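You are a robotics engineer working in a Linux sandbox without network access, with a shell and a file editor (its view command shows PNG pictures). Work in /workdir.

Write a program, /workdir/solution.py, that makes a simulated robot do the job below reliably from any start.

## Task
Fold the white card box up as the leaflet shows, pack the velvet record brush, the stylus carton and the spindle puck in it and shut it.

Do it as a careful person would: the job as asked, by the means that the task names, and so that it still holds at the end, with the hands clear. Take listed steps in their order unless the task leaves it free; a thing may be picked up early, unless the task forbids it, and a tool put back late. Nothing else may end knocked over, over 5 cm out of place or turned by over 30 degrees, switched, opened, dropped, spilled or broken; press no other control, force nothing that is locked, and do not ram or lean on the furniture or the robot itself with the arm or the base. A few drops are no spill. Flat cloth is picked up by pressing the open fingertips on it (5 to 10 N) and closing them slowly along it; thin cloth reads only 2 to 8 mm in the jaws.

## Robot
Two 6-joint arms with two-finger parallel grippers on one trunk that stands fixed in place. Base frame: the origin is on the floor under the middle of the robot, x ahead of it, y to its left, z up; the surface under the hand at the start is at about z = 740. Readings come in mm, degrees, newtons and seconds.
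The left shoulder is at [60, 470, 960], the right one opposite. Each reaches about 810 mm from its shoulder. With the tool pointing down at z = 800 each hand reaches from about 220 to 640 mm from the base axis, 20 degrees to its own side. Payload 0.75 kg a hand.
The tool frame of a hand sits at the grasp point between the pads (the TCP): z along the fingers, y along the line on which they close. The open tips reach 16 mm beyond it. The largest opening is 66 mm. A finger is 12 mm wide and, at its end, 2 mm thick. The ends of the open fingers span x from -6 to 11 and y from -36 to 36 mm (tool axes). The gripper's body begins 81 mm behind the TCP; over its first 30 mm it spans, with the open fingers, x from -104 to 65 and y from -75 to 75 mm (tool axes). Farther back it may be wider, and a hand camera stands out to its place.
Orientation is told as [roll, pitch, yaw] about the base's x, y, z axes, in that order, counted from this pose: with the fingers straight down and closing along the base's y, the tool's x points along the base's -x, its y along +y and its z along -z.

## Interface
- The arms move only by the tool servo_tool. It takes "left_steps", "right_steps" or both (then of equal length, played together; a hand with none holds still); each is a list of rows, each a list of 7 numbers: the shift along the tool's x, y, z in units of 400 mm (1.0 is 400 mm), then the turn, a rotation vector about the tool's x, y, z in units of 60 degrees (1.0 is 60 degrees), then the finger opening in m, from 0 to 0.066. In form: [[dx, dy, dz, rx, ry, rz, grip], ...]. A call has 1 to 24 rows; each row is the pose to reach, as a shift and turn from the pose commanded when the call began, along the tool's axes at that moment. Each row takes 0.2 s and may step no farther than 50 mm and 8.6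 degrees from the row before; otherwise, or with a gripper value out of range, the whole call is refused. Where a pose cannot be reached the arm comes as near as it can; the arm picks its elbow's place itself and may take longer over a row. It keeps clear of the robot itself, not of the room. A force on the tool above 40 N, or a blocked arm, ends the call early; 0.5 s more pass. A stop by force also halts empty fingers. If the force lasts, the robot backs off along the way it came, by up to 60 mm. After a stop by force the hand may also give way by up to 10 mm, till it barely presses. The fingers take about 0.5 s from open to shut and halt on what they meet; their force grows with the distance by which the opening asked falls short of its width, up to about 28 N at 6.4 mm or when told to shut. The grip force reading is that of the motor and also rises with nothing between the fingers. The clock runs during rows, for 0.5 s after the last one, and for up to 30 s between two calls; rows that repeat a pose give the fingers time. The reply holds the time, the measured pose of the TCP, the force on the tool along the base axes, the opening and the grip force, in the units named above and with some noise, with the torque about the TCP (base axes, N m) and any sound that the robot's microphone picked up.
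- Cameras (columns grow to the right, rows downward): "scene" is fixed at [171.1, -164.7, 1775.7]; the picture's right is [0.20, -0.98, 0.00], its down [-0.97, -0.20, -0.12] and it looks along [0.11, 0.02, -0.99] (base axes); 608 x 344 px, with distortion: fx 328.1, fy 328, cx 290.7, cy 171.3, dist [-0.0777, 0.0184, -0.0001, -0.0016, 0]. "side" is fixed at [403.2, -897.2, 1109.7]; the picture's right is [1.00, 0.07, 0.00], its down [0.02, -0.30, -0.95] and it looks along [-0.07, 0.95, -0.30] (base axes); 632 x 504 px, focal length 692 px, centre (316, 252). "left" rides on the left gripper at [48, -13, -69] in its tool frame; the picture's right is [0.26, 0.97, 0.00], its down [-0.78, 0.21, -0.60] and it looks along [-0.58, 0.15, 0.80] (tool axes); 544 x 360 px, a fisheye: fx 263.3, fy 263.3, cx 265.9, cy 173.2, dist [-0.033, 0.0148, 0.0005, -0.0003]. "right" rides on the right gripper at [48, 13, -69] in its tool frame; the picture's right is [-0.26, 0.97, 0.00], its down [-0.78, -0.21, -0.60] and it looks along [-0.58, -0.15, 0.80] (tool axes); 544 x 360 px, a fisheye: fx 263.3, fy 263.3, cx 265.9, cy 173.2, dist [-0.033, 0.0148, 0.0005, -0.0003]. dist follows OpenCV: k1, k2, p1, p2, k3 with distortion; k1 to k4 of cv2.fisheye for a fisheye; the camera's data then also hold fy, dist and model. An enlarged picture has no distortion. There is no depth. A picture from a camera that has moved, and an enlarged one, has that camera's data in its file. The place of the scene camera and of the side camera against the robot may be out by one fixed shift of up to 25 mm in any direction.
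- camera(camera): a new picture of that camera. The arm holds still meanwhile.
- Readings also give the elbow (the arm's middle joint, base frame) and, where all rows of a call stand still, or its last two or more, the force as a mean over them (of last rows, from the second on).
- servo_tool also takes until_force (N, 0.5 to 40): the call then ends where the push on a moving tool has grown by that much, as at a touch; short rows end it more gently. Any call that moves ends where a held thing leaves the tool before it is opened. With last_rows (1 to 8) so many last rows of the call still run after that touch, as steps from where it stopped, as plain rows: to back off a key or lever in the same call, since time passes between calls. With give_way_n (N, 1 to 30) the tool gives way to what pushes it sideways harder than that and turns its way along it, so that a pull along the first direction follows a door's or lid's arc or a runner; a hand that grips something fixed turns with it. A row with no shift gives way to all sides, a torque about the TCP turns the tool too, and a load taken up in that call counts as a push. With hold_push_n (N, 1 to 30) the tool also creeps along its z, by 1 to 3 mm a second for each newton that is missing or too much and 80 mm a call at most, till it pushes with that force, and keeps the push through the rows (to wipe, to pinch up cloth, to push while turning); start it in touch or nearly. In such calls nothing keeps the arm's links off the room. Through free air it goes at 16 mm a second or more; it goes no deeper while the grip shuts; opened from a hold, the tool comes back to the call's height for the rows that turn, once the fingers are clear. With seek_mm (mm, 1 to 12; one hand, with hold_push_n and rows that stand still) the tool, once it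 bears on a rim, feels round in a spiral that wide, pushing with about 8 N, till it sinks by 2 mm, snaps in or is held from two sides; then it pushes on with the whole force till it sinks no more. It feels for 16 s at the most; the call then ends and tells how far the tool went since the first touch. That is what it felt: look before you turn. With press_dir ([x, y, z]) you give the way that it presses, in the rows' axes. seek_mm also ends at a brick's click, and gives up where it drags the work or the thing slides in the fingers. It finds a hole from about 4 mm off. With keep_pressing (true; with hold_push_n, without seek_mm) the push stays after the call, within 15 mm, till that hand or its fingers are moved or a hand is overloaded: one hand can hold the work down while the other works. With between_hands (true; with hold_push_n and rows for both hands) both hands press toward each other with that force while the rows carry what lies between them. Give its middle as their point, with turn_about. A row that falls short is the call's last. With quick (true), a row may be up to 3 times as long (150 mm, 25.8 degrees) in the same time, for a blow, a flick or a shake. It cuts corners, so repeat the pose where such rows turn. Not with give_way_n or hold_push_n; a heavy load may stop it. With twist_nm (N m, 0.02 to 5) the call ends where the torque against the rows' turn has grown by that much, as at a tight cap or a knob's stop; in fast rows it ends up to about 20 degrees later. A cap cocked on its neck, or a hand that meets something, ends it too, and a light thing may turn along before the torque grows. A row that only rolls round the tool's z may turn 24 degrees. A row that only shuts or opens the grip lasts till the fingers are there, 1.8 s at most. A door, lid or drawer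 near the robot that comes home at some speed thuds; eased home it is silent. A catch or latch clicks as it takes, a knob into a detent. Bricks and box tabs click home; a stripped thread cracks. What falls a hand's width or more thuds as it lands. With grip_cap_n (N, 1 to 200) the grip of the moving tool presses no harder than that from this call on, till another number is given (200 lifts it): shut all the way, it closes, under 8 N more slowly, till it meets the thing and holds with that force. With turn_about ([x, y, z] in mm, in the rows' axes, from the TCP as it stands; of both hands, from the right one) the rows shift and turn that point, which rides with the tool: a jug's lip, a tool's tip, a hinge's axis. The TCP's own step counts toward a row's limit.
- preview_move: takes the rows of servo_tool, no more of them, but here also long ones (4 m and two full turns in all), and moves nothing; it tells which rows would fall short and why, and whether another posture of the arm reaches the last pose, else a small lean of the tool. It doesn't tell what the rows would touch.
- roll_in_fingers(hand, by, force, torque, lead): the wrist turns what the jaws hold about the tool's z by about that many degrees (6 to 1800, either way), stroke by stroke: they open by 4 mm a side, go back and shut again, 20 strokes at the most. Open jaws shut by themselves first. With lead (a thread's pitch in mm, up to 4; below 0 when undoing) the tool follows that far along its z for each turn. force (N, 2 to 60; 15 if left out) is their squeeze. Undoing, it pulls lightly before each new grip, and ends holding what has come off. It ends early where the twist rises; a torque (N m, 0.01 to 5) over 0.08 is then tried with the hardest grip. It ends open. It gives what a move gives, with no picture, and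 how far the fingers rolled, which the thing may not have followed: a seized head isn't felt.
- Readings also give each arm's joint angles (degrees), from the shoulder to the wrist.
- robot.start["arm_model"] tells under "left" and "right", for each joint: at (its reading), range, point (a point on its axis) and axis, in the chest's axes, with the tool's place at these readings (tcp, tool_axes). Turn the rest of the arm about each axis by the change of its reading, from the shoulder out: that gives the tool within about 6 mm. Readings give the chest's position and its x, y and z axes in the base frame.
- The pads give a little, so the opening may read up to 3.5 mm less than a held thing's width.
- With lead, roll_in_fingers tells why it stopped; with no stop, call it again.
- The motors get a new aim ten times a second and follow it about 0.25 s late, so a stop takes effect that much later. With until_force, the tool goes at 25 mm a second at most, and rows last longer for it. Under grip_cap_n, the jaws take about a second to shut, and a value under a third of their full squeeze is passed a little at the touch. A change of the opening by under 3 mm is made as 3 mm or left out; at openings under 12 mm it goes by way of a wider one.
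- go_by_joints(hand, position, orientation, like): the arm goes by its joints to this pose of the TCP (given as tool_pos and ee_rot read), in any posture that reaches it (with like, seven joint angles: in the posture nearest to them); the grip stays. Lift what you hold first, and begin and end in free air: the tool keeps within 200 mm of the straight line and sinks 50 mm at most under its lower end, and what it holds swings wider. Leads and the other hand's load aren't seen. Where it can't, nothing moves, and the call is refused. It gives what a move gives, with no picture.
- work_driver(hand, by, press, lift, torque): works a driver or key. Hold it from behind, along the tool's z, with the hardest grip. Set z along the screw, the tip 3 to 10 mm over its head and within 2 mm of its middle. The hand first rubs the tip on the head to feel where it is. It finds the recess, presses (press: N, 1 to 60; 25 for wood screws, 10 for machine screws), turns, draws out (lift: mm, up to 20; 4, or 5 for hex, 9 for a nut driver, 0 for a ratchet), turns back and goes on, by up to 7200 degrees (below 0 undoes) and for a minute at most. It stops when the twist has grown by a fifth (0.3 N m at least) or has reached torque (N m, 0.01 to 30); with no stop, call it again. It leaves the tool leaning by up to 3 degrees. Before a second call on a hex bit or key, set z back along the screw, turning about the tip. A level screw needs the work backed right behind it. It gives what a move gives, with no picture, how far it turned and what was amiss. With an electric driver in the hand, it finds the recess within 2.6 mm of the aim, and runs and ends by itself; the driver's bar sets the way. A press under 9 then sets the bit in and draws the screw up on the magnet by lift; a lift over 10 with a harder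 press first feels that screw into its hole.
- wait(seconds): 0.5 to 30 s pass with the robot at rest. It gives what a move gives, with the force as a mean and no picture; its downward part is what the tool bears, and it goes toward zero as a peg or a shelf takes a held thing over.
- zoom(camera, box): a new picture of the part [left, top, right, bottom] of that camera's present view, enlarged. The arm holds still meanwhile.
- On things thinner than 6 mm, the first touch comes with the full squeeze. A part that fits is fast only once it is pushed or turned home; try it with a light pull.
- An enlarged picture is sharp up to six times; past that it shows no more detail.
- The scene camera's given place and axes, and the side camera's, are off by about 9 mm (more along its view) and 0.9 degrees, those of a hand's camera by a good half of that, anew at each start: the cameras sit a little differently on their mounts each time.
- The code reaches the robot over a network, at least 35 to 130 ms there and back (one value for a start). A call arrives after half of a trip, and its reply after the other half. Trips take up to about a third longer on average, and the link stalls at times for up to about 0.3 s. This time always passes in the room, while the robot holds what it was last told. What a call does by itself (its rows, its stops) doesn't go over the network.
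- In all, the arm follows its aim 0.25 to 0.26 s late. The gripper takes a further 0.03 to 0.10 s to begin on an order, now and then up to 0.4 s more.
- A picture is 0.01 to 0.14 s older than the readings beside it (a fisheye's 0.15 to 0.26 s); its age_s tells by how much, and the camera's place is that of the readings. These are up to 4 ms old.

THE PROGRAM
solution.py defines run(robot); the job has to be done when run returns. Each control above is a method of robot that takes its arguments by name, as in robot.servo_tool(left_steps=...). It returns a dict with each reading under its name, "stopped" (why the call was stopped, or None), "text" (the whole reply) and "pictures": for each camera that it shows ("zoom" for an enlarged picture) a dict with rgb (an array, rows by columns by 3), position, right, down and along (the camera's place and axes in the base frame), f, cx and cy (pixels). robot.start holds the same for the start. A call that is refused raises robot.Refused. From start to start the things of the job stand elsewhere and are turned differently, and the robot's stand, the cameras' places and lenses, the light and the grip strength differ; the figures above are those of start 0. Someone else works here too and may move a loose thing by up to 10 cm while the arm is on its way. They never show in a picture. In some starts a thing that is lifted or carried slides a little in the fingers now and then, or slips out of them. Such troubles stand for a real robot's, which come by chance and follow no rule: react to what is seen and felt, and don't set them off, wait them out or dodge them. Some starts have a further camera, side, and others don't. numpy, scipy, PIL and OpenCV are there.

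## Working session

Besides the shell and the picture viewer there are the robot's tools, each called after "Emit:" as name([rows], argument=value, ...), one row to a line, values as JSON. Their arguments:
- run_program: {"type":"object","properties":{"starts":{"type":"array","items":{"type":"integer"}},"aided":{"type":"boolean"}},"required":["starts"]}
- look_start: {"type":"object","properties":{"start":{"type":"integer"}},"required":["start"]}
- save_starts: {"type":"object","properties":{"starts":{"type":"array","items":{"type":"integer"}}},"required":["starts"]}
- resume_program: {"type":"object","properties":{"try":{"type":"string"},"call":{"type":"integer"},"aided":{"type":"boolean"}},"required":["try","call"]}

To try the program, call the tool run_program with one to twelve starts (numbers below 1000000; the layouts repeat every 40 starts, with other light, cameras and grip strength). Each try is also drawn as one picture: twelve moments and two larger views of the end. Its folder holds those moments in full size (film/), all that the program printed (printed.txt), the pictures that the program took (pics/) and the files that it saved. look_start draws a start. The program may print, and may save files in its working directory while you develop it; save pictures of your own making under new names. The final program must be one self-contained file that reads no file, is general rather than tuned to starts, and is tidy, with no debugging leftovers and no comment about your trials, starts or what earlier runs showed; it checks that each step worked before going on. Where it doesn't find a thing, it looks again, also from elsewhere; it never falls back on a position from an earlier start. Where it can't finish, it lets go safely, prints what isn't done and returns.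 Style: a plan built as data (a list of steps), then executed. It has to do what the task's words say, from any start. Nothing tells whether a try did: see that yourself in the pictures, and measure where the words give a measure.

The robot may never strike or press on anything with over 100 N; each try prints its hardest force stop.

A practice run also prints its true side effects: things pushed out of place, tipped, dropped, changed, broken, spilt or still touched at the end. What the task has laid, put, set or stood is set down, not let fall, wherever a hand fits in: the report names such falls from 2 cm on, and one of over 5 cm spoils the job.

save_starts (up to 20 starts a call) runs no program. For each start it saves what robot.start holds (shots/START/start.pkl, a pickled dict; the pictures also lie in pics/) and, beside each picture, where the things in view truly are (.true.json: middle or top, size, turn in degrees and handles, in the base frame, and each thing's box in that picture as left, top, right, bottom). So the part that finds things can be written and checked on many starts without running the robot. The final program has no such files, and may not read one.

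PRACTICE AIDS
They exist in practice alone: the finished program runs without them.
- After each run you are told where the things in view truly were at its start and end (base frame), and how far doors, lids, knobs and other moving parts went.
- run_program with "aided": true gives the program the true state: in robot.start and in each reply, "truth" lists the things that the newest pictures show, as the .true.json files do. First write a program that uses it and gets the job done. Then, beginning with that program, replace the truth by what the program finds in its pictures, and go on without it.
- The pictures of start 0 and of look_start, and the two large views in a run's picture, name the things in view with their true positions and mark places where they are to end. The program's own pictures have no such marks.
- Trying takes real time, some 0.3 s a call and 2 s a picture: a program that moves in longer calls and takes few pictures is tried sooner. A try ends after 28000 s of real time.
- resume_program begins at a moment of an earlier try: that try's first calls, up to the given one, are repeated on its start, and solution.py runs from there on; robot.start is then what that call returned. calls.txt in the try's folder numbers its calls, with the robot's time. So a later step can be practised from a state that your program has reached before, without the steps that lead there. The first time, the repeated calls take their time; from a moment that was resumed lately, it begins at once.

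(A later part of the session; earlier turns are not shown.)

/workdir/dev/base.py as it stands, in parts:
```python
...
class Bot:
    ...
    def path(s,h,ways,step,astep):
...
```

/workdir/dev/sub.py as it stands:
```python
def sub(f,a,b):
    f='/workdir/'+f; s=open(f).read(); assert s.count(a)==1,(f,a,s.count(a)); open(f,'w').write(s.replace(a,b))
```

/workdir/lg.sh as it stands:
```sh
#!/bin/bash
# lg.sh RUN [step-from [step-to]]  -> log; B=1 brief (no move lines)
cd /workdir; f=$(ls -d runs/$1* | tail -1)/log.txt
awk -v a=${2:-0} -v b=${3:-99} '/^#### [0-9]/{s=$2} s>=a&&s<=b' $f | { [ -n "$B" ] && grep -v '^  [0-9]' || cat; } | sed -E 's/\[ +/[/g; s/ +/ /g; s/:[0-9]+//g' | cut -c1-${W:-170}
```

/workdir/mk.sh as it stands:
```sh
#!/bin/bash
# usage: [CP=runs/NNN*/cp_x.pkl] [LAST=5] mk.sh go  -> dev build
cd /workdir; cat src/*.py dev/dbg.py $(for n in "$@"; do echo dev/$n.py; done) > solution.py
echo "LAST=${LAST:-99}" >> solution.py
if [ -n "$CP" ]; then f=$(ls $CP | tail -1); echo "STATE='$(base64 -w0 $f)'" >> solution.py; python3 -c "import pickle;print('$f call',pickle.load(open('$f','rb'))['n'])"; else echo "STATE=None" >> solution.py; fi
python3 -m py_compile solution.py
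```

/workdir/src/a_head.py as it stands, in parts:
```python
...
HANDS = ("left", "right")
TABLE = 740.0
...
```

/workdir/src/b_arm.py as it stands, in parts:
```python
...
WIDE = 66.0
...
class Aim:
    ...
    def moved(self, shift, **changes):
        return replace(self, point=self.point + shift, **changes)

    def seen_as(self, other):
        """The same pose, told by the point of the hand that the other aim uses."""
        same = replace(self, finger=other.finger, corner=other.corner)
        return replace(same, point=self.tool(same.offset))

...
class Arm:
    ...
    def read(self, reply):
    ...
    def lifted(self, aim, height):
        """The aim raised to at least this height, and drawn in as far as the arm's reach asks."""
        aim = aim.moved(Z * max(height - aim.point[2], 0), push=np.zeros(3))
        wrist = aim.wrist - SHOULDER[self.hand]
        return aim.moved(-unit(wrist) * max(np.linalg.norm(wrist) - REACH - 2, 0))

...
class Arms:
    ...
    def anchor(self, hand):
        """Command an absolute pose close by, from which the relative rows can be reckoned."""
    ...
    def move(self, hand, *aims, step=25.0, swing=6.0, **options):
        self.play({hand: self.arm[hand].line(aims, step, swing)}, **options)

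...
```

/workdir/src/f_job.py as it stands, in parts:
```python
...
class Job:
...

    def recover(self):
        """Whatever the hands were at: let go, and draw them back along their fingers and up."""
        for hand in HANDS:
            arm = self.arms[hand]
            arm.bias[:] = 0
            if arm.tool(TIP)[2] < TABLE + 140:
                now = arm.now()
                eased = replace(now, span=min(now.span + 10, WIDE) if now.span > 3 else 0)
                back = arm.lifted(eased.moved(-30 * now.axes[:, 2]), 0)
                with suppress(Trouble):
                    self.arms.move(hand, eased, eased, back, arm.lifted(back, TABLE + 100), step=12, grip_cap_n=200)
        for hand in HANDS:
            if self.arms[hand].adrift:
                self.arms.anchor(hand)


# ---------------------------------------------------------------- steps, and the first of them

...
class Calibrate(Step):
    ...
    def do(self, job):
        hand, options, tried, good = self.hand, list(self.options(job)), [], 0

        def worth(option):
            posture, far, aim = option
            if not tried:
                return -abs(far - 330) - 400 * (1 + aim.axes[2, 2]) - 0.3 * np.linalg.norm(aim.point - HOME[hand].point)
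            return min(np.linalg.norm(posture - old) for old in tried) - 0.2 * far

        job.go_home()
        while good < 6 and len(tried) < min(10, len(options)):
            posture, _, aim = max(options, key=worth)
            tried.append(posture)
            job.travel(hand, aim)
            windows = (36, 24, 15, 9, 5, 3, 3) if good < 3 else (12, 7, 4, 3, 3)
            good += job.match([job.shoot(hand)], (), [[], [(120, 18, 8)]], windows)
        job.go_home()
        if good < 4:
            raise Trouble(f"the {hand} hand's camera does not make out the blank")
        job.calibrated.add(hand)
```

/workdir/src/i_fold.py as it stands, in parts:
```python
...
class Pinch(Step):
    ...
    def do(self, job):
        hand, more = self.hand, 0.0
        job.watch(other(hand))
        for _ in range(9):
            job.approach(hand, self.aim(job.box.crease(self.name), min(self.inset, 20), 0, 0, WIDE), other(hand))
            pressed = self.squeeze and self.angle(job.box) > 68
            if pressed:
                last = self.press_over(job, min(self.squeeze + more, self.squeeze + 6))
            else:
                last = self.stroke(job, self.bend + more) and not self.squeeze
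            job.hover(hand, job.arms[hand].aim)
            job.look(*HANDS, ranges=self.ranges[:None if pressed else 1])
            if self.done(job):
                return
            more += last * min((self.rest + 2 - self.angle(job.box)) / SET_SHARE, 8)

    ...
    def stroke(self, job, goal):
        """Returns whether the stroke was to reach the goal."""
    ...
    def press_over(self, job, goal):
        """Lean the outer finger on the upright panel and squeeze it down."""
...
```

```bash
cd /workdir && cat > /tmp/e3.py <<'EOF'
import sys; sys.path.insert(0,'/workdir/dev')
from sub import sub
s=open('/workdir/src/f_job.py').read()
a=s.index('    def recover(self):'); b=s.index('# ---------------------------------------------------------------- steps')
s=s[:a]+'''    def withdraw(self, hand):
        """Whatever a hand was at: open fingers let go and rise, shut ones are drawn back first."""
        arm = self.arms[hand]
        arm.bias[:] = 0
        now = arm.now()
        if now.point[2] < TABLE + 140:
            tilt = now.axes[2, 1]
            if now.span < 3:
                aims = [arm.lifted(now.moved(-30 * now.axes[:, 2]), 0)]
            elif abs(tilt) > 0.3:
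                aims = [replace(now.seen_as(replace(now, finger=-np.sign(tilt))), span=WIDE)] * 2
            else:
                aims = [replace(now, span=min(now.span + 12, WIDE))] * 3
            with suppress(Trouble):
                self.arms.move(hand, *aims, arm.lifted(aims[-1], TABLE + 100), step=12, grip_cap_n=200)
        if arm.adrift:
            self.arms.anchor(hand)

    def recover(self):
        for hand in sorted(HANDS, key=lambda hand: not self.arms[hand].adrift):
            self.withdraw(hand)


'''+s[b:]
open('/workdir/src/f_job.py','w').write(s)
sub('src/f_job.py','if good < 4:','if good < 3:')
sub('src/i_fold.py','''            if pressed:
                last = self.press_over(job, min(self.squeeze + more, self.squeeze + 6))
            else:
                last = self.stroke(job, self.bend + more) and not self.squeeze
''','''            try:
                if pressed:
                    last = self.press_over(job, min(self.squeeze + more, self.squeeze + 6))
                else:
                    last = self.stroke(job, self.bend + more) and not self.squeeze
            except Slip:
                last = False
                job.withdraw(hand)
''')
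EOF
python3 /tmp/e3.py && LAST=9 ./mk.sh go
```

```text
(no output)
```

Emit:
run_program(starts=[8,1], aided=true)

```text
start 8: the program ran to its end; ended at 635 s after 257 calls; force stops 0; side effects: care box is still touched; picture: runs/057_start8/film.png
truly, at the start (base frame, mm): white card box middle [343.0, 69.0, 741.0], turned 3.0 degrees; velvet record brush middle [423.0, -366.0, 750.0], turned -64.0 degrees; white card box inside top [342.0, 71.0, 743.0], turned 3.0 degrees; stylus carton middle [437.0, -241.0, 749.0], turned 93.0 degrees; spindle puck middle [465.0, -150.0, 748.0], turned 19.0 degrees; white card box back wall middle [336.0, 177.0, 741.0], turned to -0.0 degrees (shut 90.0, open 0.0); white card box left side middle [230.0, 62.0, 741.0], turned to -0.0 degrees (shut 90.0, open 0.0); white card box right side middle [456.0, 76.0, 741.0], turned to -0.0 degrees (shut 90.0, open 0.0); white card box front wall middle [349.0, -39.0, 741.0], turned to -0.0 degrees (shut 90.0, open 0.0); white card box left back ear middle [223.0, 170.0, 741.0], turned to 0.0 degrees (shut 90.0, open 0.0); white card box right back ear middle [449.0, 183.0, 741.0], turned to 0.0 degrees (shut 90.0, open 0.0); white card box wall top middle [351.0, -69.0, 741.0], turned to -0.0 degrees (shut 90.0, open 0.0); white card box left front ear middle [236.0, -45.0, 741.0], turned to -0.0 degrees (shut 90.0, open 0.0); white card box right front ear middle [462.0, -32.0, 741.0], turned to -0.0 degrees (shut 90.0, open 0.0); white card box inner wall middle [352.0, -98.0, 741.0], turned to -0.0 degrees (shut 90.0, open 0.0); white card box lid middle [330.0, 280.0, 741.0], turned to 0.0 degrees (shut 90.0, open 0.0)
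truly, at the end (base frame, mm): white card box middle [428.0, 53.0, 741.0], turned 8.0 degrees; velvet record brush middle [423.0, -366.0, 750.0], turned -64.0 degrees; white card box inside top [428.0, 55.0, 743.0], turned 8.0 degrees; stylus carton middle [306.0, -271.0, 749.0], turned 179.0 degrees; spindle puck middle [519.0, -271.0, 748.0], turned 17.0 degrees; white card box left side middle [336.0, 40.0, 767.0], turned to 74.8 degrees (shut 90.0, open 0.0); white card box left back ear middle [320.0, 146.0, 767.0], turned to -0.8 degrees (shut 90.0, open 0.0); white card box back wall middle [413.0, 160.0, 742.0], turned to 0.0 degrees (shut 90.0, open 0.0); white card box left front ear middle [350.0, -67.0, 767.0], turned to -0.7 degrees (shut 90.0, open 0.0); white card box right side middle [513.0, 65.0, 768.0], turned to 91.3 degrees (shut 90.0, open 0.0); white card box front wall middle [443.0, -54.0, 742.0], turned to 0.2 degrees (shut 90.0, open 0.0); white card box left lid wing middle [296.0, 251.0, 742.0], turned to 1.3 degrees (shut 90.0, open 0.0); white card box lid middle [398.0, 262.0, 742.0], turned to -0.0 degrees (shut 90.0, open 0.0); white card box right back ear middle [515.0, 169.0, 768.0], turned to -34.5 degrees (shut 90.0, open 0.0); white card box wall top middle [448.0, -84.0, 742.0], turned to 0.1 degrees (shut 90.0, open 0.0); white card box inner wall middle [452.0, -113.0, 742.0], turned to 0.1 degrees (shut 90.0, open 0.0)
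truly, parts that move: white card box back wall turns from 90 (shut) to 0 (open) degrees: -0 at the start, -0.7 to 0.1 on the way, 0 at the end; white card box left side turns from 90 (shut) to 0 (open) degrees: -0 at the start, -0 to 134.5 on the way, 74.8 at the end; white card box right side turns from 90 (shut) to 0 (open) degrees: -0 at the start, -0 to 157.3 on the way, 91.3 at the end; white card box front wall turns from 90 (shut) to 0 (open) degrees: -0 at the start, -0 to 0.2 on the way, 0.2 at the end; white card box left back ear turns from 90 (shut) to 0 (open) degrees: 0 at the start, -0.8 to 1.2 on the way, -0.8 at the end; white card box right back ear turns from 90 (shut) to 0 (open) degrees: 0 at the start, -67.2 to 0 on the way, -34.5 at the end; white card box wall top turns from 90 (shut) to 0 (open) degrees: -0 at the start, -0 to 0.1 on the way, 0.1 at the end; white card box left front ear turns from 90 (shut) to 0 (open) degrees: -0 at the start, -0.7 to 0.3 on the way, -0.7 at the end

start 1: the program ran to its end; ended at 573 s after 225 calls; force stops 1, the hardest at 42 N; side effects: care box is still touched; picture: runs/057_start1/film.png
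truly, at the start (base frame, mm): white card box middle [450.0, 249.0, 741.0], turned 34.0 degrees; velvet record brush middle [427.0, -64.0, 750.0], turned -132.0 degrees; white card box inside top [449.0, 251.0, 743.0], turned 34.0 degrees; stylus carton middle [568.0, -51.0, 749.0], turned -41.0 degrees; spindle puck middle [405.0, -223.0, 748.0], turned -91.0 degrees; white card box left side middle [356.0, 187.0, 741.0], turned to -0.0 degrees (shut 90.0, open 0.0); white card box left back ear middle [297.0, 276.0, 741.0], turned to 0.0 degrees (shut 90.0, open 0.0); white card box left front ear middle [416.0, 97.0, 741.0], turned to -0.0 degrees (shut 90.0, open 0.0); white card box back wall middle [390.0, 339.0, 741.0], turned to -0.0 degrees (shut 90.0, open 0.0); white card box front wall middle [510.0, 159.0, 741.0], turned to -0.0 degrees (shut 90.0, open 0.0); white card box wall top middle [527.0, 134.0, 741.0], turned to -0.0 degrees (shut 90.0, open 0.0); white card box left lid wing middle [246.0, 371.0, 741.0], turned to 0.0 degrees (shut 90.0, open 0.0); white card box inner wall middle [543.0, 110.0, 741.0], turned to -0.0 degrees (shut 90.0, open 0.0); white card box lid middle [333.0, 425.0, 741.0], turned to 0.0 degrees (shut 90.0, open 0.0); white card box right side middle [545.0, 312.0, 741.0], turned to -0.0 degrees (shut 90.0, open 0.0); white card box right back ear middle [485.0, 401.0, 741.0], turned to 0.0 degrees (shut 90.0, open 0.0)
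truly, at the end (base frame, mm): white card box middle [362.0, 355.0, 1021.0], turned 0.0 degrees; velvet record brush middle [574.0, -227.0, 750.0], turned -135.0 degrees; white card box inside top [364.0, 357.0, 1021.0], turned 0.0 degrees; stylus carton middle [554.0, -305.0, 749.0], turned -45.0 degrees; spindle puck middle [298.0, -269.0, 748.0], turned -92.0 degrees; white card box right side middle [424.0, 356.0, 950.0], turned to 81.6 degrees (shut 90.0, open 0.0); white card box back wall middle [365.0, 463.0, 1022.0], turned to 10.1 degrees (shut 90.0, open 0.0); white card box right back ear middle [424.0, 463.0, 945.0], turned to -8.1 degrees (shut 90.0, open 0.0); white card box right front ear middle [427.0, 248.0, 947.0], turned to -8.1 degrees (shut 90.0, open 0.0); white card box front wall middle [364.0, 247.0, 1021.0], turned to -0.2 degrees (shut 90.0, open 0.0); white card box left side middle [314.0, 355.0, 1123.0], turned to 0.2 degrees (shut 90.0, open 0.0); white card box left back ear middle [313.0, 463.0, 1122.0], turned to 1.1 degrees (shut 90.0, open 0.0); white card box lid middle [380.0, 565.0, 1029.0], turned to 0.4 degrees (shut 90.0, open 0.0); white card box right lid wing middle [424.0, 568.0, 936.0], turned to 0.3 degrees (shut 90.0, open 0.0); white card box wall top middle [364.0, 217.0, 1022.0], turned to -0.0 degrees (shut 90.0, open 0.0); white card box inner wall middle [365.0, 187.0, 1022.0], turned to 0.1 degrees (shut 90.0, open 0.0)
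truly, parts that move: white card box left side turns from 90 (shut) to 0 (open) degrees: -0 at the start, -0 to 0.2 on the way, 0.2 at the end; white card box left back ear turns from 90 (shut) to 0 (open) degrees: 0 at the start, 0 to 1.2 on the way, 1.1 at the end; white card box left front ear turns from 90 (shut) to 0 (open) degrees: -0 at the start, -0 to 0.2 on the way, 0.2 at the end; white card box back wall turns from 90 (shut) to 0 (open) degrees: -0 at the start, -2.3 to 25.3 on the way, 10.1 at the end; white card box front wall turns from 90 (shut) to 0 (open) degrees: -0 at the start, -0.2 to 0.1 on the way, -0.2 at the end; white card box wall top turns from 90 (shut) to 0 (open) degrees: -0 at the start, -0 to -0 on the way, -0 at the end; white card box left lid wing turns from 90 (shut) to 0 (open) degrees: 0 at the start, 0 to 0.1 on the way, 0.1 at the end; white card box inner wall turns from 90 (shut) to 0 (open) degrees: -0 at the start, -0 to 0.1 on the way, 0.1 at the end
```

```bash
cd /workdir && B=1 ./lg.sh 057_start8 4; echo; B=1 ./lg.sh 057_start1 2
```

```text
#### 4 fold the right side call 105 t=297.3
* 110 look<approach l+r ok 485/492 at [346.1 69.3 3.8] d[3.1 0.3 0.8]
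* 118 look<do l+r ok 498/506 at [344. 69.6 4.2] d[3. 0.6 0.2] RS=13(+0~0.9)
* 127 look<do l+r ok 414/425 at [342.6 69.2 4.6] d[3.6 0.2 0.6] RS=30(+1~1.0)
* 136 look<do l+r ok 410/416 at [342.9 69.3 4.7] d[2.9 0.3 0.7] RS=46(+0~0.7)
* 146 look<do l+r ok 351/358 at [342.1 69.7 4.7] d[3.1 0.7 0.7] RS=79(+0~0.4)
* 157 look<do l+r ok 418/449 at [344.7 70.5 4.6] d[3.7 0.5 0.6] RS=92(+0~0.4) RBE=-34(-0~0.8) RFE=-34(-1~0.7)
#### 5 fold the left side call 157 t=416.0
> slide [344.7 70.5 4.6] -> [420. 54. 9.]
* 163 look<slide l+r ok 142/145 at [344.9 70.1 4.7] d[3.9 0.1 0.7]
* 176 look<slide l+r ok 195/205 at [415.5 55.1 8.9] d[4.5 1.1 0.9]
* 181 look<approach l+r ok 511/531 at [414.9 55.3 8.8] d[3.9 1.3 0.8]
* 189 look<do l+r ok 520/550 at [415.1 54.8 8.8] d[3.1 0.8 0.8] LS=14(-0~1.0)
* 198 look<do l+r ok 463/495 at [417.8 54.1 8.6] d[3.8 1.1 0.6] LS=31(+0~0.7)
* 208 look<do l+r ok 415/459 at [424.3 54.7 9.4] d[3.3 0.7 0.4] LS=73(+1~0.4)
While trying to fold the left side: the left hand does not reach [375. 93. 744.]
* 217 look<look_again l+r ok 583/635 at [428.3 54.1 9.1] d[3.3 1.1 0.1] LS=74(+0~0.4) LBE=-0(-1~0.9) LFE=-1(+0~0.6)
> grip spindle puck 0 0 0 [528. -239. 0.] -> [525. -270. 0.] 0.0s
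+ 220 pick_up<move_item r puck (array([528.5, -240. , 0. ]), np.float64(0.0), array([6.5, -1. , -17. ]))
+ 230 set_down<move_item r puck (array([524.5, -271. , 0. ]), np.float64(0.0), array([5.5, 0. , -17. ]))
* 235 look<approach l+r ok 404/440 at [428.5 54.3 9.1] d[3.5 1.3 0.1]
While trying to fold the left side: the left hand does not reach [381. 93. 744.]
* 243 look<look_again l+r ok 569/625 at [430.9 54.2 8.6] d[2.9 1.2 0.6] LS=74(+1~0.4) LBE=-0(-1~0.9) LFE=-1(+0~0.6)
* 246 look<approach l+r ok 404/440 at [431.2 54.1 8.5] d[3.2 1.1 0.5]
While trying to fold the left side: the left hand does not reach [383. 93. 744.]
* 252 look<look_again l+r ok 574/624 at [431.3 54. 8.6] d[3.3 1. 0.6] LS=74(+0~0.4) LBE=0(-1~0.9) LFE=-1(+0~0.6)
* 255 look<approach l+r ok 398/437 at [431.4 54.1 8.6] d[3.4 1.1 0.6]
While trying to fold the left side: the left hand does not reach [383. 93. 744.]
#### FAILED 5

#### 2 calibrate the right hand call 29 t=97.4
* 32 do r ok 213/217 at [445.7 249. 33.3] d[-4.3 -0. -0.7]
* 36 do r ok 99/108 at [446.9 251.1 33.6] d[-3.1 2.1 -0.4]
* 38 do r ok 188/194 at [446.6 250.6 33.5] d[-3.4 1.6 -0.5]
* 40 do r ok 205/258 at [446.3 249.8 33.4] d[-3.7 0.8 -0.6]
* 43 do r ok 139/147 at [446.3 249.9 33.4] d[-3.7 0.9 -0.6]
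* 46 do r ok 253/287 at [446.2 249.7 33.4] d[-3.8 0.7 -0.6]
#### 3 make room for folding call 48 t=149.9
* 49 take_stock<do s ok 403/408 at [446.3 249.9 33.4] d[-3.7 0.9 -0.6]
+ 49 take_stock<do s brush (array([423. , -63.5, 47.7]), np.float64(0.0), array([-4. , 0.5, -0.3]))
+ 49 take_stock<do s carton (array([564.6, -51.3, -43.7]), np.float64(0.0), array([-3.4, -0.3, -2.7]))
+ 49 take_stock<do s puck (array([398.5, -224. , 0. ]), np.float64(0.0), array([-6.5, -1. , -89. ]))
> grip spindle puck 0 0 0 [398.5 -224. 0. ] -> [300. -270. 0.] 0.0s
+ 51 pick_up<move_item r puck (array([404. , -222.5, 0. ]), np.float64(0.0), array([-1. , 0.5, -89. ]))
+ 61 set_down<move_item r puck (array([298. , -269.5, 0. ]), np.float64(0.0), array([0. , -0.5, -88. ]))
> grip velvet record brush 0 0 0 [423. -63.5 47.7] -> [570. -225. 45.] 0.0s
+ 64 pick_up<move_item r brush (array([424.7, -63.6, 48.1]), np.float64(0.0), array([-2.3, 0.4, 0.1]))
+ 74 set_down<move_item r brush (array([572.8, -223.7, 45. ]), np.float64(0.0), array([-1.2, 3.3, 0. ]))
> grip stylus carton 90 0 -24 [564.6 -51.3 -43.7] -> [510. -315. 0.] 0.0s
+ 76 pick_up<move_item r carton (array([567.1, -48. , -42. ]), np.float64(0.0), array([-0.9, 3. , -1. ]))
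While trying to make room for folding: a finger has come down on the stylus carton
* 85 look<look_again l+r ok 598/635 at [448.6 250.3 33.6] d[-1.4 1.3 -0.4]
* 90 take_stock<do s ok 402/407 at [448.5 250.3 33.5] d[-1.5 1.3 -0.5]
+ 90 take_stock<do s brush (array([572., -228., 45.]), np.float64(0.0), array([-2., -1., 0.]))
+ 90 take_stock<do s carton (array([567. , -50.8, -43.2]), np.float64(0.0), array([-1. , 0.2, -2.2]))
+ 90 take_stock<do s puck (array([295., -270., 0.]), np.float64(0.0), array([-3., -1., -88.]))
> grip stylus carton 90 0 -24 [567. -50.8 -43.2] -> [555. -300. -45.] 0.0s
+ 93 pick_up<move_item r carton (array([568.3, -47. , -42. ]), np.float64(0.0), array([0.3, 4. , -1. ]))
+ 106 set_down<move_item r carton (array([560.3, -296.2, -45.8]), np.float64(0.0), array([6.3, 8.8, -0.8]))
#### 4 fold the right side call 106 t=273.0
> slide [448.5 250.3 33.5] -> [416. 78. 6.]
* 110 look<slide l ok 160/161 at [447.4 250.6 33.5] d[-2.6 1.6 -0.5]
* 117 look<slide l ok 199/212 at [443.7 185.6 36.7] d[-3.3 1.6 -0.3]
> slide [443.7 185.6 36.7] -> [416. 78. 6.]
* 122 look<slide l+r ok 257/264 at [443.7 185.8 36.7] d[-3.3 1.8 -0.3]
* 135 look<slide l+r ok 265/306 at [436. 92.5 14.3] d[-3. 0.5 0.3]
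* 140 look<approach l+r ok 498/524 at [436.3 92.7 14.4] d[-2.7 0.7 0.4]
* 151 look<do l+r ok 529/560 at [435.6 92.8 14.4] d[-1.4 0.8 -0.6] RS=14(-1~0.8)
* 160 look<do l+r ok 453/486 at [434. 92.3 14.8] d[-2. 0.3 -0.2] RS=30(+1~0.9)
!! stopped stopped in row 18 (left hand): the held thing left the tool; the commanded pose is now the measured one
* 169 look<do l+r ok 408/423 at [432.2 92.6 14.8] d[-2.8 1.6 -0.2] RS=45(+0~1.3)
* 179 look<do l+r ok 400/426 at [432. 92.3 14.8] d[-2. 1.3 -0.2] RS=79(+0~0.5)
!! stopped stopped in row 3 (left hand): the force on the tool passed its limit at 42 N (the readings are from after the stop); the commanded pose is now the measured one
While trying to fold the right side: stopped in row 3 (left hand): the force on the tool passed its limit at 42 N (the readings are from after the stop); the commanded po
* 194 look<look_again l+r FAIL 56/696 at [432. 92.3 14.8] d[70. -262.7 13.8] RS=79(+3~0.5) RBE=0(-8~0.2) RFE=0(-8~0.2) BW=-0(-2~0.1)
* 198 look_again s FAIL 55/316 at [432. 92.3 14.8] d[55. -283.7 -75.2] RS=79(+3~0.5) RBE=0(-8~0.2) RFE=0(-8~0.2) BW=-0(+23~0.1) LID=0(+14~0.1)
* 203 look<look_again l+r FAIL 55/698 at [432. 92.3 14.8] d[69. -261.7 14.8] RS=79(+3~0.5) RBE=0(-8~0.2) RFE=0(-8~0.2) BW=-0(+9~0.1)
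While trying to fold the right side: the box is not seen where it should be
* 205 look<look_again l+r FAIL 54/671 at [432. 92.3 14.8] d[69. -261.7 14.8] RS=79(+3~0.5) RBE=0(-8~0.2) RFE=0(-8~0.2) BW=-0(+9~0.1)
* 209 look_again s FAIL 51/302 at [432. 92.3 14.8] d[55. -283.7 -75.2] RS=79(+3~0.5) RBE=0(-8~0.2) RFE=0(-8~0.2) BW=-0(+25~0.1) LID=0(+11~0.1)
* 214 look<look_again l+r FAIL 54/694 at [432. 92.3 14.8] d[70. -263.7 14.8] RS=79(+3~0.5) RBE=0(-8~0.2) RFE=0(-8~0.2) BW=-0(+10~0.1)
While trying to fold the right side: the box is not seen where it should be
* 216 look<look_again l+r FAIL 57/684 at [432. 92.3 14.8] d[69. -263.7 14.8] RS=79(+3~0.5) RBE=0(-8~0.2) RFE=0(-8~0.2) BW=-0(+10~0.1)
* 220 look_again s FAIL 57/316 at [432. 92.3 14.8] d[55. -282.7 -75.2] RS=79(+3~0.5) RBE=0(-8~0.2) RFE=0(-8~0.2) BW=-0(+25~0.1) LID=0(+10~0.1)
* 225 look<look_again l+r FAIL 56/701 at [432. 92.3 14.8] d[70. -262.7 14.8] RS=79(+3~0.5) RBE=0(-8~0.2) RFE=0(-8~0.2) BW=-0(+10~0.1)
While trying to fold the right side: the box is not seen where it should be
#### FAILED 4
```

```bash
cd /workdir && ./lg.sh 057_start1 4 | sed -n '/^\* 179/,/^\* 194/p'; ./lg.sh 057_start1 4 | head -40; ./lg.sh 057_start8 5 | sed -n '1,/^\* 217/p'
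```

```text
* 179 look<do l+r ok 400/426 at [432. 92.3 14.8] d[-2. 1.3 -0.2] RS=79(+0~0.5)
 180 travel<hover l [99.2 45.6 95.5] e [-0.4 0.6 0.5] F [-12 12 1] o66.0/0.1 
 181 travel<press l [40.9 44.4 9.3] e [-1.7 -0.6 0.3] F [3 -4 4] o66.0/0.1 
 182 settle<press l [42.4 45.5 6.6] e [-0.2 0.5 -2.4] F [-9 12 3] o66.0/0.0 
 183 settle<press l [44.5 43. 10. ] e [1.9 -2. 1. ] F [1 -1 -5] o66.0/0.1 
 184 settle<press l [43.5 42.7 12. ] e [0.9 -2.3 3. ] F [9 -11 -4] o66.0/0.0 
 185 press<set_on l [41. 45.4 3. ] e [-1.6 0.4 -0. ] F [7 -9 23] o66.0/0.0 
 186 press_over<do l [41. 45.1 4.2] e [-0. -0.2 0.3] F [0 -2 19] o63.9/0.0 RS=97.6
 187 press_over<do l [42.8 46. 4.4] e [1.8 0.6 0.5] F [3 -1 19] o30.9/0.1 RS=136.4 RBE=-3.5 RFE=-3.5
!! stopped stopped in row 3 (left hand): the force on the tool passed its limit at 42 N (the readings are from after the stop); the commanded pose is now the measured one
 188 press_over<do l [50.6 45.4 12.7] e [0. 0. 0.] F [-1 1 1] o24.3/14.6 RS=147.3 RBE=-28.4 RFE=-28.4
While trying to fold the right side: stopped in row 3 (left hand): the force on the tool passed its limit at 42 N (the readings are from after the stop); the commanded po
 189 withdraw<recover l [44.2 43.8 108.3] e [2.1 -1.8 8.3] F [-1 1 -7] o66.0/0.1 box=(439,91,858,14,17) LBE=1.2 BW=-2.3 LID=-1.3 RS=82.3 RBE=-8.1 RFE=-8.1
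 192 travel<watch l [58.3 304.6 245.1] e [0.4 -0.8 0.1] F [9 -5 0] o66.0/0.0 box=(362,355,1020,1,65)
* 194 look<look_again l+r FAIL 56/696 at [432. 92.3 14.8] d[70. -262.7 13.8] RS=79(+3~0.5) RBE=0(-8~0.2) RFE=0(-8~0.2) BW=-0(-2~0.1)
#### 4 fold the right side call 106 t=273.0
> slide [448.5 250.3 33.5] -> [416. 78. 6.]
 107 travel<hover l [0.2 237.2 109.4] e [0.2 2.2 -0.6] F [0 -1 6] o66.0/0.2 
 109 travel<slide r [-475.4 -502.1 251.3] e [-0.7 -0.5 1.3] F [9 -3 1] o66.0/0.0 
* 110 look<slide l ok 160/161 at [447.4 250.6 33.5] d[-2.6 1.6 -0.5]
 111 travel<press l [2. 234.4 10. ] e [1.3 0.2 1. ] F [2 -2 5] o0.0/18.2 
 112 settle<press l [0.3 234.8 8.3] e [-0.4 0.7 -0.7] F [2 1 4] o0.0/18.2 
 113 press<slide l [-0.3 235.6 2.4] e [-1.1 1.5 -0.6] F [1 0 18] o0.0/18.3 
 114 slide<slide l [-56.8 177.9 2.9] e [-1.2 0.6 0.4] F [1 10 18] o0.0/18.2 box=(447,185,741,37,0)
 115 let_go<slide l [-1.1 235.6 26.8] e [-0.7 0. -0.7] F [-1 3 -9] o0.0/18.0 
 116 travel<hover l [-0. 235.6 129.7] e [0.3 0.1 -0.3] F [0 1 -7] o66.0/0.1 
* 117 look<slide l ok 199/212 at [443.7 185.6 36.7] d[-3.3 1.6 -0.3]
> slide [443.7 185.6 36.7] -> [416. 78. 6.]
 118 travel<hover l [0.3 235.1 110.1] e [0.3 0.1 0.1] F [-1 -2 5] o66.0/0.0 
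 120 travel<hover r [-56.9 -170. 109.6] e [-0.7 1. -0.4] F [-22 -4 -1] o66.0/0.1 
* 122 look<slide l+r ok 257/264 at [443.7 185.8 36.7] d[-3.3 1.8 -0.3]
 123 travel<press l [-0. 234.8 8.2] e [0.1 0. -0.8] F [0 -3 7] o0.0/17.8 
 124 press<slide l [0.1 234.9 2.4] e [0.3 0.1 -0.6] F [-1 -3 21] o0.0/18.0 
 125 travel<press r [-60.6 -166.9 9.7] e [-0.6 1.4 0.7] F [6 1 3] o0.0/18.4 
 126 settle<press r [-59.5 -170.3 7.6] e [0.6 -2. -1.4] F [-21 -2 4] o0.0/17.9 
 127 settle<press r [-60.1 -168.7 9.1] e [-0.1 -0.4 0.1] F [-6 -2 -5] o0.0/18.7 
 128 press<slide r [-60. -168.3 1.5] e [0. -0. -1.5] F [11 2 11] o0.0/18.1 
 129 slide<slide l [31.9 132.4 3.1] e [-1.1 0.4 0.6] F [-5 13 12] o0.0/18.4 box=(438,92,742,14,0)
 129 slide<slide r [-226.1 -186. -0.2] e [-1.4 -2.5 -2.8] F [17 1 7] o0.0/18.1 
 130 slide<slide l [32.1 131.9 3. ] e [-2. 0.3 0.5] F [-6 13 13] o0.0/18.4 
 130 slide<slide r [-226.3 -186. -0.2] e [-3.1 -4.9 -2.8] F [-2 -4 12] o0.0/17.8 
 131 let_go<slide l [1.2 234.5 27.6] e [0.1 -0.6 0.1] F [-1 1 -8] o0.0/18.1 
 131 let_go<slide r [-59.2 -165.6 28.5] e [1.1 -0.3 0.9] F [1 1 -6] o0.0/18.2 
 132 travel<hover l [2. 235.1 130. ] e [0.9 0.1 -0. ] F [0 1 -7] o66.0/0.1 
 133 travel<hover r [-55.9 -166.4 129.7] e [-0.3 -0.5 -0.3] F [-2 -1 -6] o66.0/0.0 
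* 135 look<slide l+r ok 265/306 at [436. 92.5 14.3] d[-3. 0.5 0.3]
 136 travel<watch r [-93. -254.7 149.3] e [-1. 0.4 -0.7] F [-11 -5 -1] o66.0/0.0 
 138 travel<hover l [99.7 45.1 96. ] e [0.1 0.1 1. ] F [-14 15 -1] o66.0/0.0 
* 140 look<approach l+r ok 498/524 at [436.3 92.7 14.4] d[-2.7 0.7 0.4]
 141 travel<press l [77.6 47. 7.2] e [-0.8 2. -1.8] F [-8 9 4] o66.0/0.1 
 142 settle<press l [80. 44. 9.3] e [1.7 -1. 0.3] F [18 -17 -4] o66.0/0.0 
 143 settle<press l [80. 44.6 9.4] e [1.7 -0.4 0.4] F [-14 14 2] o66.0/0.0 
 144 settle<press l [78.5 45. 8.7] e [0.2 -0. -0.3] F [17 -17 -5] o66.0/0.0 
 145 press<set_on l [78. 45.8 2.6] e [-0.3 0.8 -0.4] F [1 -1 21] o66.0/0.0 
 146 stroke<do l [79.3 46.2 3.1] e [1.3 0.3 0.4] F [-5 8 16] o60.3/8.0 box=(440,92,741,14,0)
#### 5 fold the left side call 157 t=416.0
> slide [344.7 70.5 4.6] -> [420. 54. 9.]
 159 travel<hover l [-0.4 234.4 109.4] e [-0.4 -0.6 -0.6] F [7 -6 -2] o65.7/0.0 
 161 travel<hover r [-0.8 -107.1 109.7] e [-0.8 0.9 -0.3] F [-8 -11 0] o66.0/0.0 
* 163 look<slide l+r ok 142/145 at [344.9 70.1 4.7] d[3.9 0.1 0.7]
 164 travel<press l [0. 236.1 8.5] e [-0.2 0.7 -0.5] F [0 1 4] o0.0/19.8 
 165 press<slide l [0.8 235.6 2.9] e [0.5 0.2 -0.1] F [2 -1 23] o0.0/19.4 
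 166 travel<press r [-1.6 -106.2 8.4] e [-1.2 1.4 -0.6] F [1 2 4] o0.0/18.6 
 167 settle<press r [-0.9 -109.5 6.6] e [-0.5 -1.9 -2.4] F [2 2 2] o0.0/18.2 
 168 settle<press r [0.7 -106.7 11.2] e [1. 1. 2.2] F [-1 -2 -6] o0.0/18.8 
 169 settle<press r [0.5 -107.3 9.7] e [0.8 0.4 0.7] F [9 12 -4] o0.0/18.8 
 170 press<slide r [-0.4 -109. 2.2] e [-0. -1.4 -0.8] F [-5 -6 14] o0.0/19.0 
 171 slide<slide l [56.8 213.1 3.1] e [0.2 0.3 0.2] F [-11 6 15] o0.0/19.6 box=(411,55,742,8,0)
 171 slide<slide r [81.4 -132.2 2.9] e [0.3 -1.3 0.3] F [-15 -7 14] o0.0/18.8 
 172 let_go<slide l [-0.2 235.4 27.4] e [-0.9 -0.3 -0.5] F [0 0 -6] o0.0/19.8 
 172 let_go<slide r [1.8 -105.9 30.4] e [2.2 3.1 2.8] F [9 7 -5] o0.0/18.8 
 173 travel<hover l [-0.1 234.4 129.9] e [-0.8 -1.2 -0.1] F [0 0 -6] o65.7/0.1 
 174 travel<hover r [-0.8 -106.7 129.8] e [-0.4 2.3 -0.2] F [1 -1 -6] o66.0/0.0 
* 176 look<slide l+r ok 195/205 at [415.5 55.1 8.9] d[4.5 1.1 0.9]
 178 travel<watch r [-46.6 -266. 149.7] e [0.6 -0.1 -0.3] F [11 7 -1] o66.0/0.0 
 179 travel<hover l [-98.5 45.5 94.5] e [1.1 0.5 -0.5] F [-3 11 0] o65.7/0.1 
* 181 look<approach l+r ok 511/531 at [414.9 55.3 8.8] d[3.9 1.3 0.8]
 182 travel<press l [-78.8 44.5 8.9] e [-0.5 -0.5 -0.1] F [1 -1 4] o65.7/0.1 
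 183 press<set_on l [-79.1 44.9 2.8] e [-0.8 -0.1 -0.2] F [2 -1 23] o65.3/0.1 
 184 stroke<do l [-79.8 45.1 2.6] e [-0.8 0.2 -0.2] F [-4 5 21] o59.7/9.1 
 185 stroke<do l [-82.6 45.1 3.6] e [-3.5 0.2 0.2] F [-7 8 22] o55.4/7.4 LS=36.8
 186 come_off<stroke l [-79.6 45.3 11.9] e [1.5 0.4 0.5] F [5 -11 -5] o66.0/0.0 LS=13.7
 187 travel<hover l [-114. 45.4 95.1] e [0.1 0.5 0.1] F [1 0 -6] o66.0/0.1 
* 189 look<do l+r ok 520/550 at [415.1 54.8 8.8] d[3.1 0.8 0.8] LS=14(-0~1.0)
 190 travel<hover l [-98.5 45.8 94.6] e [1.1 0.8 -0.4] F [-5 10 1] o66.0/0.0 
 191 travel<press l [-77.2 45.6 9. ] e [-0.1 0.6 0. ] F [3 -2 3] o66.0/0.0 
 192 press<set_on l [-77.5 46.1 2.6] e [-0.4 1.1 -0.4] F [1 -2 24] o66.0/0.0 
 193 stroke<do l [-77.2 45.9 2.7] e [0.3 -0.2 0.1] F [-1 -4 24] o60.1/6.5 
 194 stroke<do l [-77.8 45.9 4.5] e [-0.2 -0.2 1.1] F [-9 10 23] o53.5/4.6 LS=66.8
 195 come_off<stroke l [-79.5 44.2 11.3] e [0.1 -1.9 -0.1] F [5 -11 -5] o66.0/0.0 box=(414,53,742,8,0) LS=31.2 LW=1.4
 196 travel<hover l [-111.9 44.9 94. ] e [0.6 -1.2 -1. ] F [0 0 -6] o66.0/0.0 
* 198 look<do l+r ok 463/495 at [417.8 54.1 8.6] d[3.8 1.1 0.6] LS=31(+0~0.7)
 199 travel<hover l [-99. 44.2 94.7] e [0.6 -0.8 -0.3] F [-4 10 1] o66.0/0.1 
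 200 travel<press l [-71.1 44.8 7.7] e [0.4 -0.2 -1.3] F [1 -2 3] o66.0/0.1 
 201 press<set_on l [-71. 45.3 2.8] e [0.5 0.3 -0.2] F [2 -2 23] o66.0/0.1 
 202 stroke<do l [-71.3 45.1 2.9] e [-0.3 -0.2 0.1] F [-2 1 20] o58.7/6.9 
 203 stroke<do l [-71.7 45.2 4.6] e [-0.7 -0.1 1. ] F [-4 5 19] o40.3/0.9 LS=96.9
 204 stroke<do l [-76.5 46.9 4.5] e [-5.5 1.5 0.9] F [-12 11 19] o6.6/0.0 LS=134.5 LBE=-0.8
 205 come_off<stroke l [-73.5 44.2 11.4] e [-0.5 -1.2 -0.2] F [6 -11 -4] o65.7/0.1 box=(421,54,742,9,0) LS=74.3 RS=91.3
 206 travel<hover l [-106.3 45.4 94.8] e [-0.3 0. -0.2] F [1 0 -6] o65.7/0.2 
* 208 look<do l+r ok 415/459 at [424.3 54.7 9.4] d[3.3 0.7 0.4] LS=73(+1~0.4)
 209 travel<hover l [-98.9 44.8 94.4] e [0.7 -0.2 -0.6] F [-5 9 1] o65.7/0.0 
 210 travel<press l [-41.7 44.6 9.4] e [0.9 -0.4 0.4] F [0 -2 3] o65.7/0.0 
 211 press<set_on l [-42.6 46.3 2.8] e [0. 1.3 -0.2] F [1 -4 24] o65.3/0.1 
 212 press_over<do l [-42.3 46.1 4.4] e [0.2 -0.2 0.7] F [-9 11 19] o63.7/0.1 LS=96.6
While trying to fold the left side: the left hand does not reach [375. 93. 744.]
 213 withdraw<recover l [-43.2 46.3 99.6] e [-0.8 0.2 -0.4] F [-1 0 -6] o65.7/0.1 box=(425,53,742,9,0) LS=74.9
 215 travel<watch l [36.4 308.4 245. ] e [-0.3 0.2 0. ] F [9 -6 2] o65.7/0.0 RFE=-31.7
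* 217 look<look_again l+r ok 583/635 at [428.3 54.1 9.1] d[3.3 1.1 0.1] LS=74(+0~0.4) LBE=-0(-1~0.9) LFE=-1(+0~0.6)
```

```bash
cd /workdir && ./lg.sh 057_start1 3 3 | sed -n '/carton 90/,$p' | head -40; B=1 ./lg.sh 057_start8 3 3
```

```text
> grip stylus carton 90 0 -24 [564.6 -51.3 -43.7] -> [510. -315. 0.] 0.0s
 75 travel<hover r [-62.9 -314.7 82. ] e [-0.1 0.8 2. ] F [-21 -2 1] o66.0/0.1 
+ 76 pick_up<move_item r carton (array([567.1, -48. , -42. ]), np.float64(0.0), array([-0.9, 3. , -1. ]))
 77 travel<pick_up r [-63.7 -314.2 25.1] e [-0.4 1. -1.9] F [-8 -1 3] o66.0/0.1 
 78 settle<pick_up r [-63.6 -316.3 27.6] e [-0.4 -1.2 0.6] F [-23 -2 2] o66.0/0.1 
 79 pick_up<move_item r [-58.9 -315.6 12.4] e [4.4 -0.5 7.4] F [3 0 4] o66.0/0.1 
While trying to make room for folding: a finger has come down on the stylus carton
 80 withdraw<recover r [-55.5 -314.6 99.2] e [-1. -0.1 -0.8] F [-3 0 -6] o66.0/0.1 
 82 travel<watch l [62.1 162.8 244.5] e [-1.4 0.8 -0.5] F [-7 6 -2] o66.0/0.1 
 83 travel<watch r [-257.2 -323.5 150.9] e [-1. -1.5 0.9] F [14 1 0] o66.0/0.2 
* 85 look<look_again l+r ok 598/635 at [448.6 250.3 33.6] d[-1.4 1.3 -0.4]
 87 travel<go_home l [1.3 216.3 249.9] e [0.8 1. -0.1] F [7 -6 2] o66.0/0.1 
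 89 travel<go_home r [-475.5 -502.7 249.1] e [-0.7 -1.2 -0.9] F [9 -4 2] o66.0/0.0 
* 90 take_stock<do s ok 402/407 at [448.5 250.3 33.5] d[-1.5 1.3 -0.5]
+ 90 take_stock<do s brush (array([572., -228., 45.]), np.float64(0.0), array([-2., -1., 0.]))
+ 90 take_stock<do s carton (array([567. , -50.8, -43.2]), np.float64(0.0), array([-1. , 0.2, -2.2]))
+ 90 take_stock<do s puck (array([295., -270., 0.]), np.float64(0.0), array([-3., -1., -88.]))
> grip stylus carton 90 0 -24 [567. -50.8 -43.2] -> [555. -300. -45.] 0.0s
 92 travel<hover r [-62.9 -314. 81.5] e [0.3 1.4 1.5] F [-20 -2 2] o66.0/0.0 
+ 93 pick_up<move_item r carton (array([568.3, -47. , -42. ]), np.float64(0.0), array([0.3, 4. , -1. ]))
 94 travel<pick_up r [-64.4 -312.5 25.4] e [-0. 1.5 -1.6] F [-7 -1 3] o66.0/0.1 
 95 settle<pick_up r [-64.2 -315.7 31.5] e [0.2 -1.7 4.5] F [25 3 -5] o66.0/0.1 
 96 settle<pick_up r [-66. -314.8 26.2] e [-1.6 -0.8 -0.8] F [-16 -1 2] o66.0/0.0 
 97 settle<pick_up r [-64.8 -313.1 26.2] e [-0.4 0.9 -0.8] F [-23 -1 3] o66.0/0.0 
 98 pick_up<move_item r [-60.4 -312.2 8.4] e [4. 1.8 3.4] F [-5 -2 3] o66.0/0.0 
 99 pick_up<move_item r [-59.9 -311.6 5.4] e [4.5 2.4 0.4] F [13 2 4] o51.3/5.5 carton=(569,-49,749,-42,0)
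 100 move_item<park r [-209.9 -518. 35.4] e [5.4 -0.5 0.4] F [10 -4 -4] o51.3/5.9 carton=(557,-305,778,-44,0)
 101 set_down<move_item r [-212.1 -517.4 11.5] e [3.3 0.1 -1.5] F [3 0 4] o51.3/5.4 carton=(555,-305,754,-45,0)
 102 set_down<move_item r [-212.6 -517.1 6.5] e [2.7 0.4 2.5] F [-11 2 9] o51.3/5.3 carton=(554,-305,749,-45,0)
 103 set_down<move_item r [-213.1 -517.4 3.9] e [2.3 0.1 -1.1] F [-4 0 0] o62.4/0.1 
 104 set_down<move_item r [-211.7 -518.5 77.9] e [3.7 -1. -2.1] F [-2 1 -5] o62.4/0.0 
 105 travel<hover r [-207.3 -519.3 93.6] e [3.6 -2.7 3.6] F [11 -3 -4] o66.0/0.1 
+ 106 set_down<move_item r carton (array([560.3, -296.2, -45.8]), np.float64(0.0), array([6.3, 8.8, -0.8]))
#### 3 make room for folding call 64 t=199.5
* 65 take_stock<do s ok 393/397 at [346.5 69.5 3.8] d[3.5 0.5 0.8]
+ 65 take_stock<do s brush (array([429.8, -365.1, -63.4]), np.float64(0.0), array([6.8, 0.9, 0.6]))
+ 65 take_stock<do s carton (array([444.3, -241.1, -87.1]), np.float64(0.0), array([7.3, -0.1, -0.1]))
+ 65 take_stock<do s puck (array([470., -149., 0.]), np.float64(0.0), array([5., 1., -19.]))
> grip stylus carton 0 0 0 [444.3 -241.1 -87.1] -> [540. -240. 0.] 0.0s
+ 68 pick_up<move_item r carton (array([441.4, -241.9, -86.4]), np.float64(0.0), array([4.4, -0.9, 0.6]))
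While trying to make room for folding: the fingers have missed the stylus carton
* 77 look<look_again l+r ok 677/692 at [346. 69.3 3.8] d[3. 0.3 0.8]
* 80 take_stock<do s ok 393/397 at [346. 69.3 3.8] d[3. 0.3 0.8]
+ 80 take_stock<do s brush (array([429.6, -365.7, -63.4]), np.float64(0.0), array([6.6, 0.3, 0.6]))
+ 80 take_stock<do s carton (array([365. , -222.6, -88.3]), np.float64(0.0), array([6. , -0.6, 0.7]))
+ 80 take_stock<do s puck (array([470., -149., 0.]), np.float64(0.0), array([5., 1., -19.]))
> grip stylus carton 0 0 0 [365. -222.6 -88.3] -> [315. -270. 0.] 0.0s
+ 83 pick_up<move_item r carton (array([362.9, -222.9, -88.3]), np.float64(0.0), array([3.9, -0.9, 0.7]))
+ 93 set_down<move_item r carton (array([312.5, -272. , 0. ]), np.float64(0.0), array([6.5, -1. , 1. ]))
> grip spindle puck 0 0 0 [470. -149. 0.] -> [525. -240. 0.] 0.0s
+ 95 pick_up<move_item r puck (array([470.5, -150. , 0. ]), np.float64(0.0), array([5.5, 0. , -19. ]))
+ 105 set_down<move_item r puck (array([528., -239., 0.]), np.float64(0.0), array([6., 0., -17.]))
```

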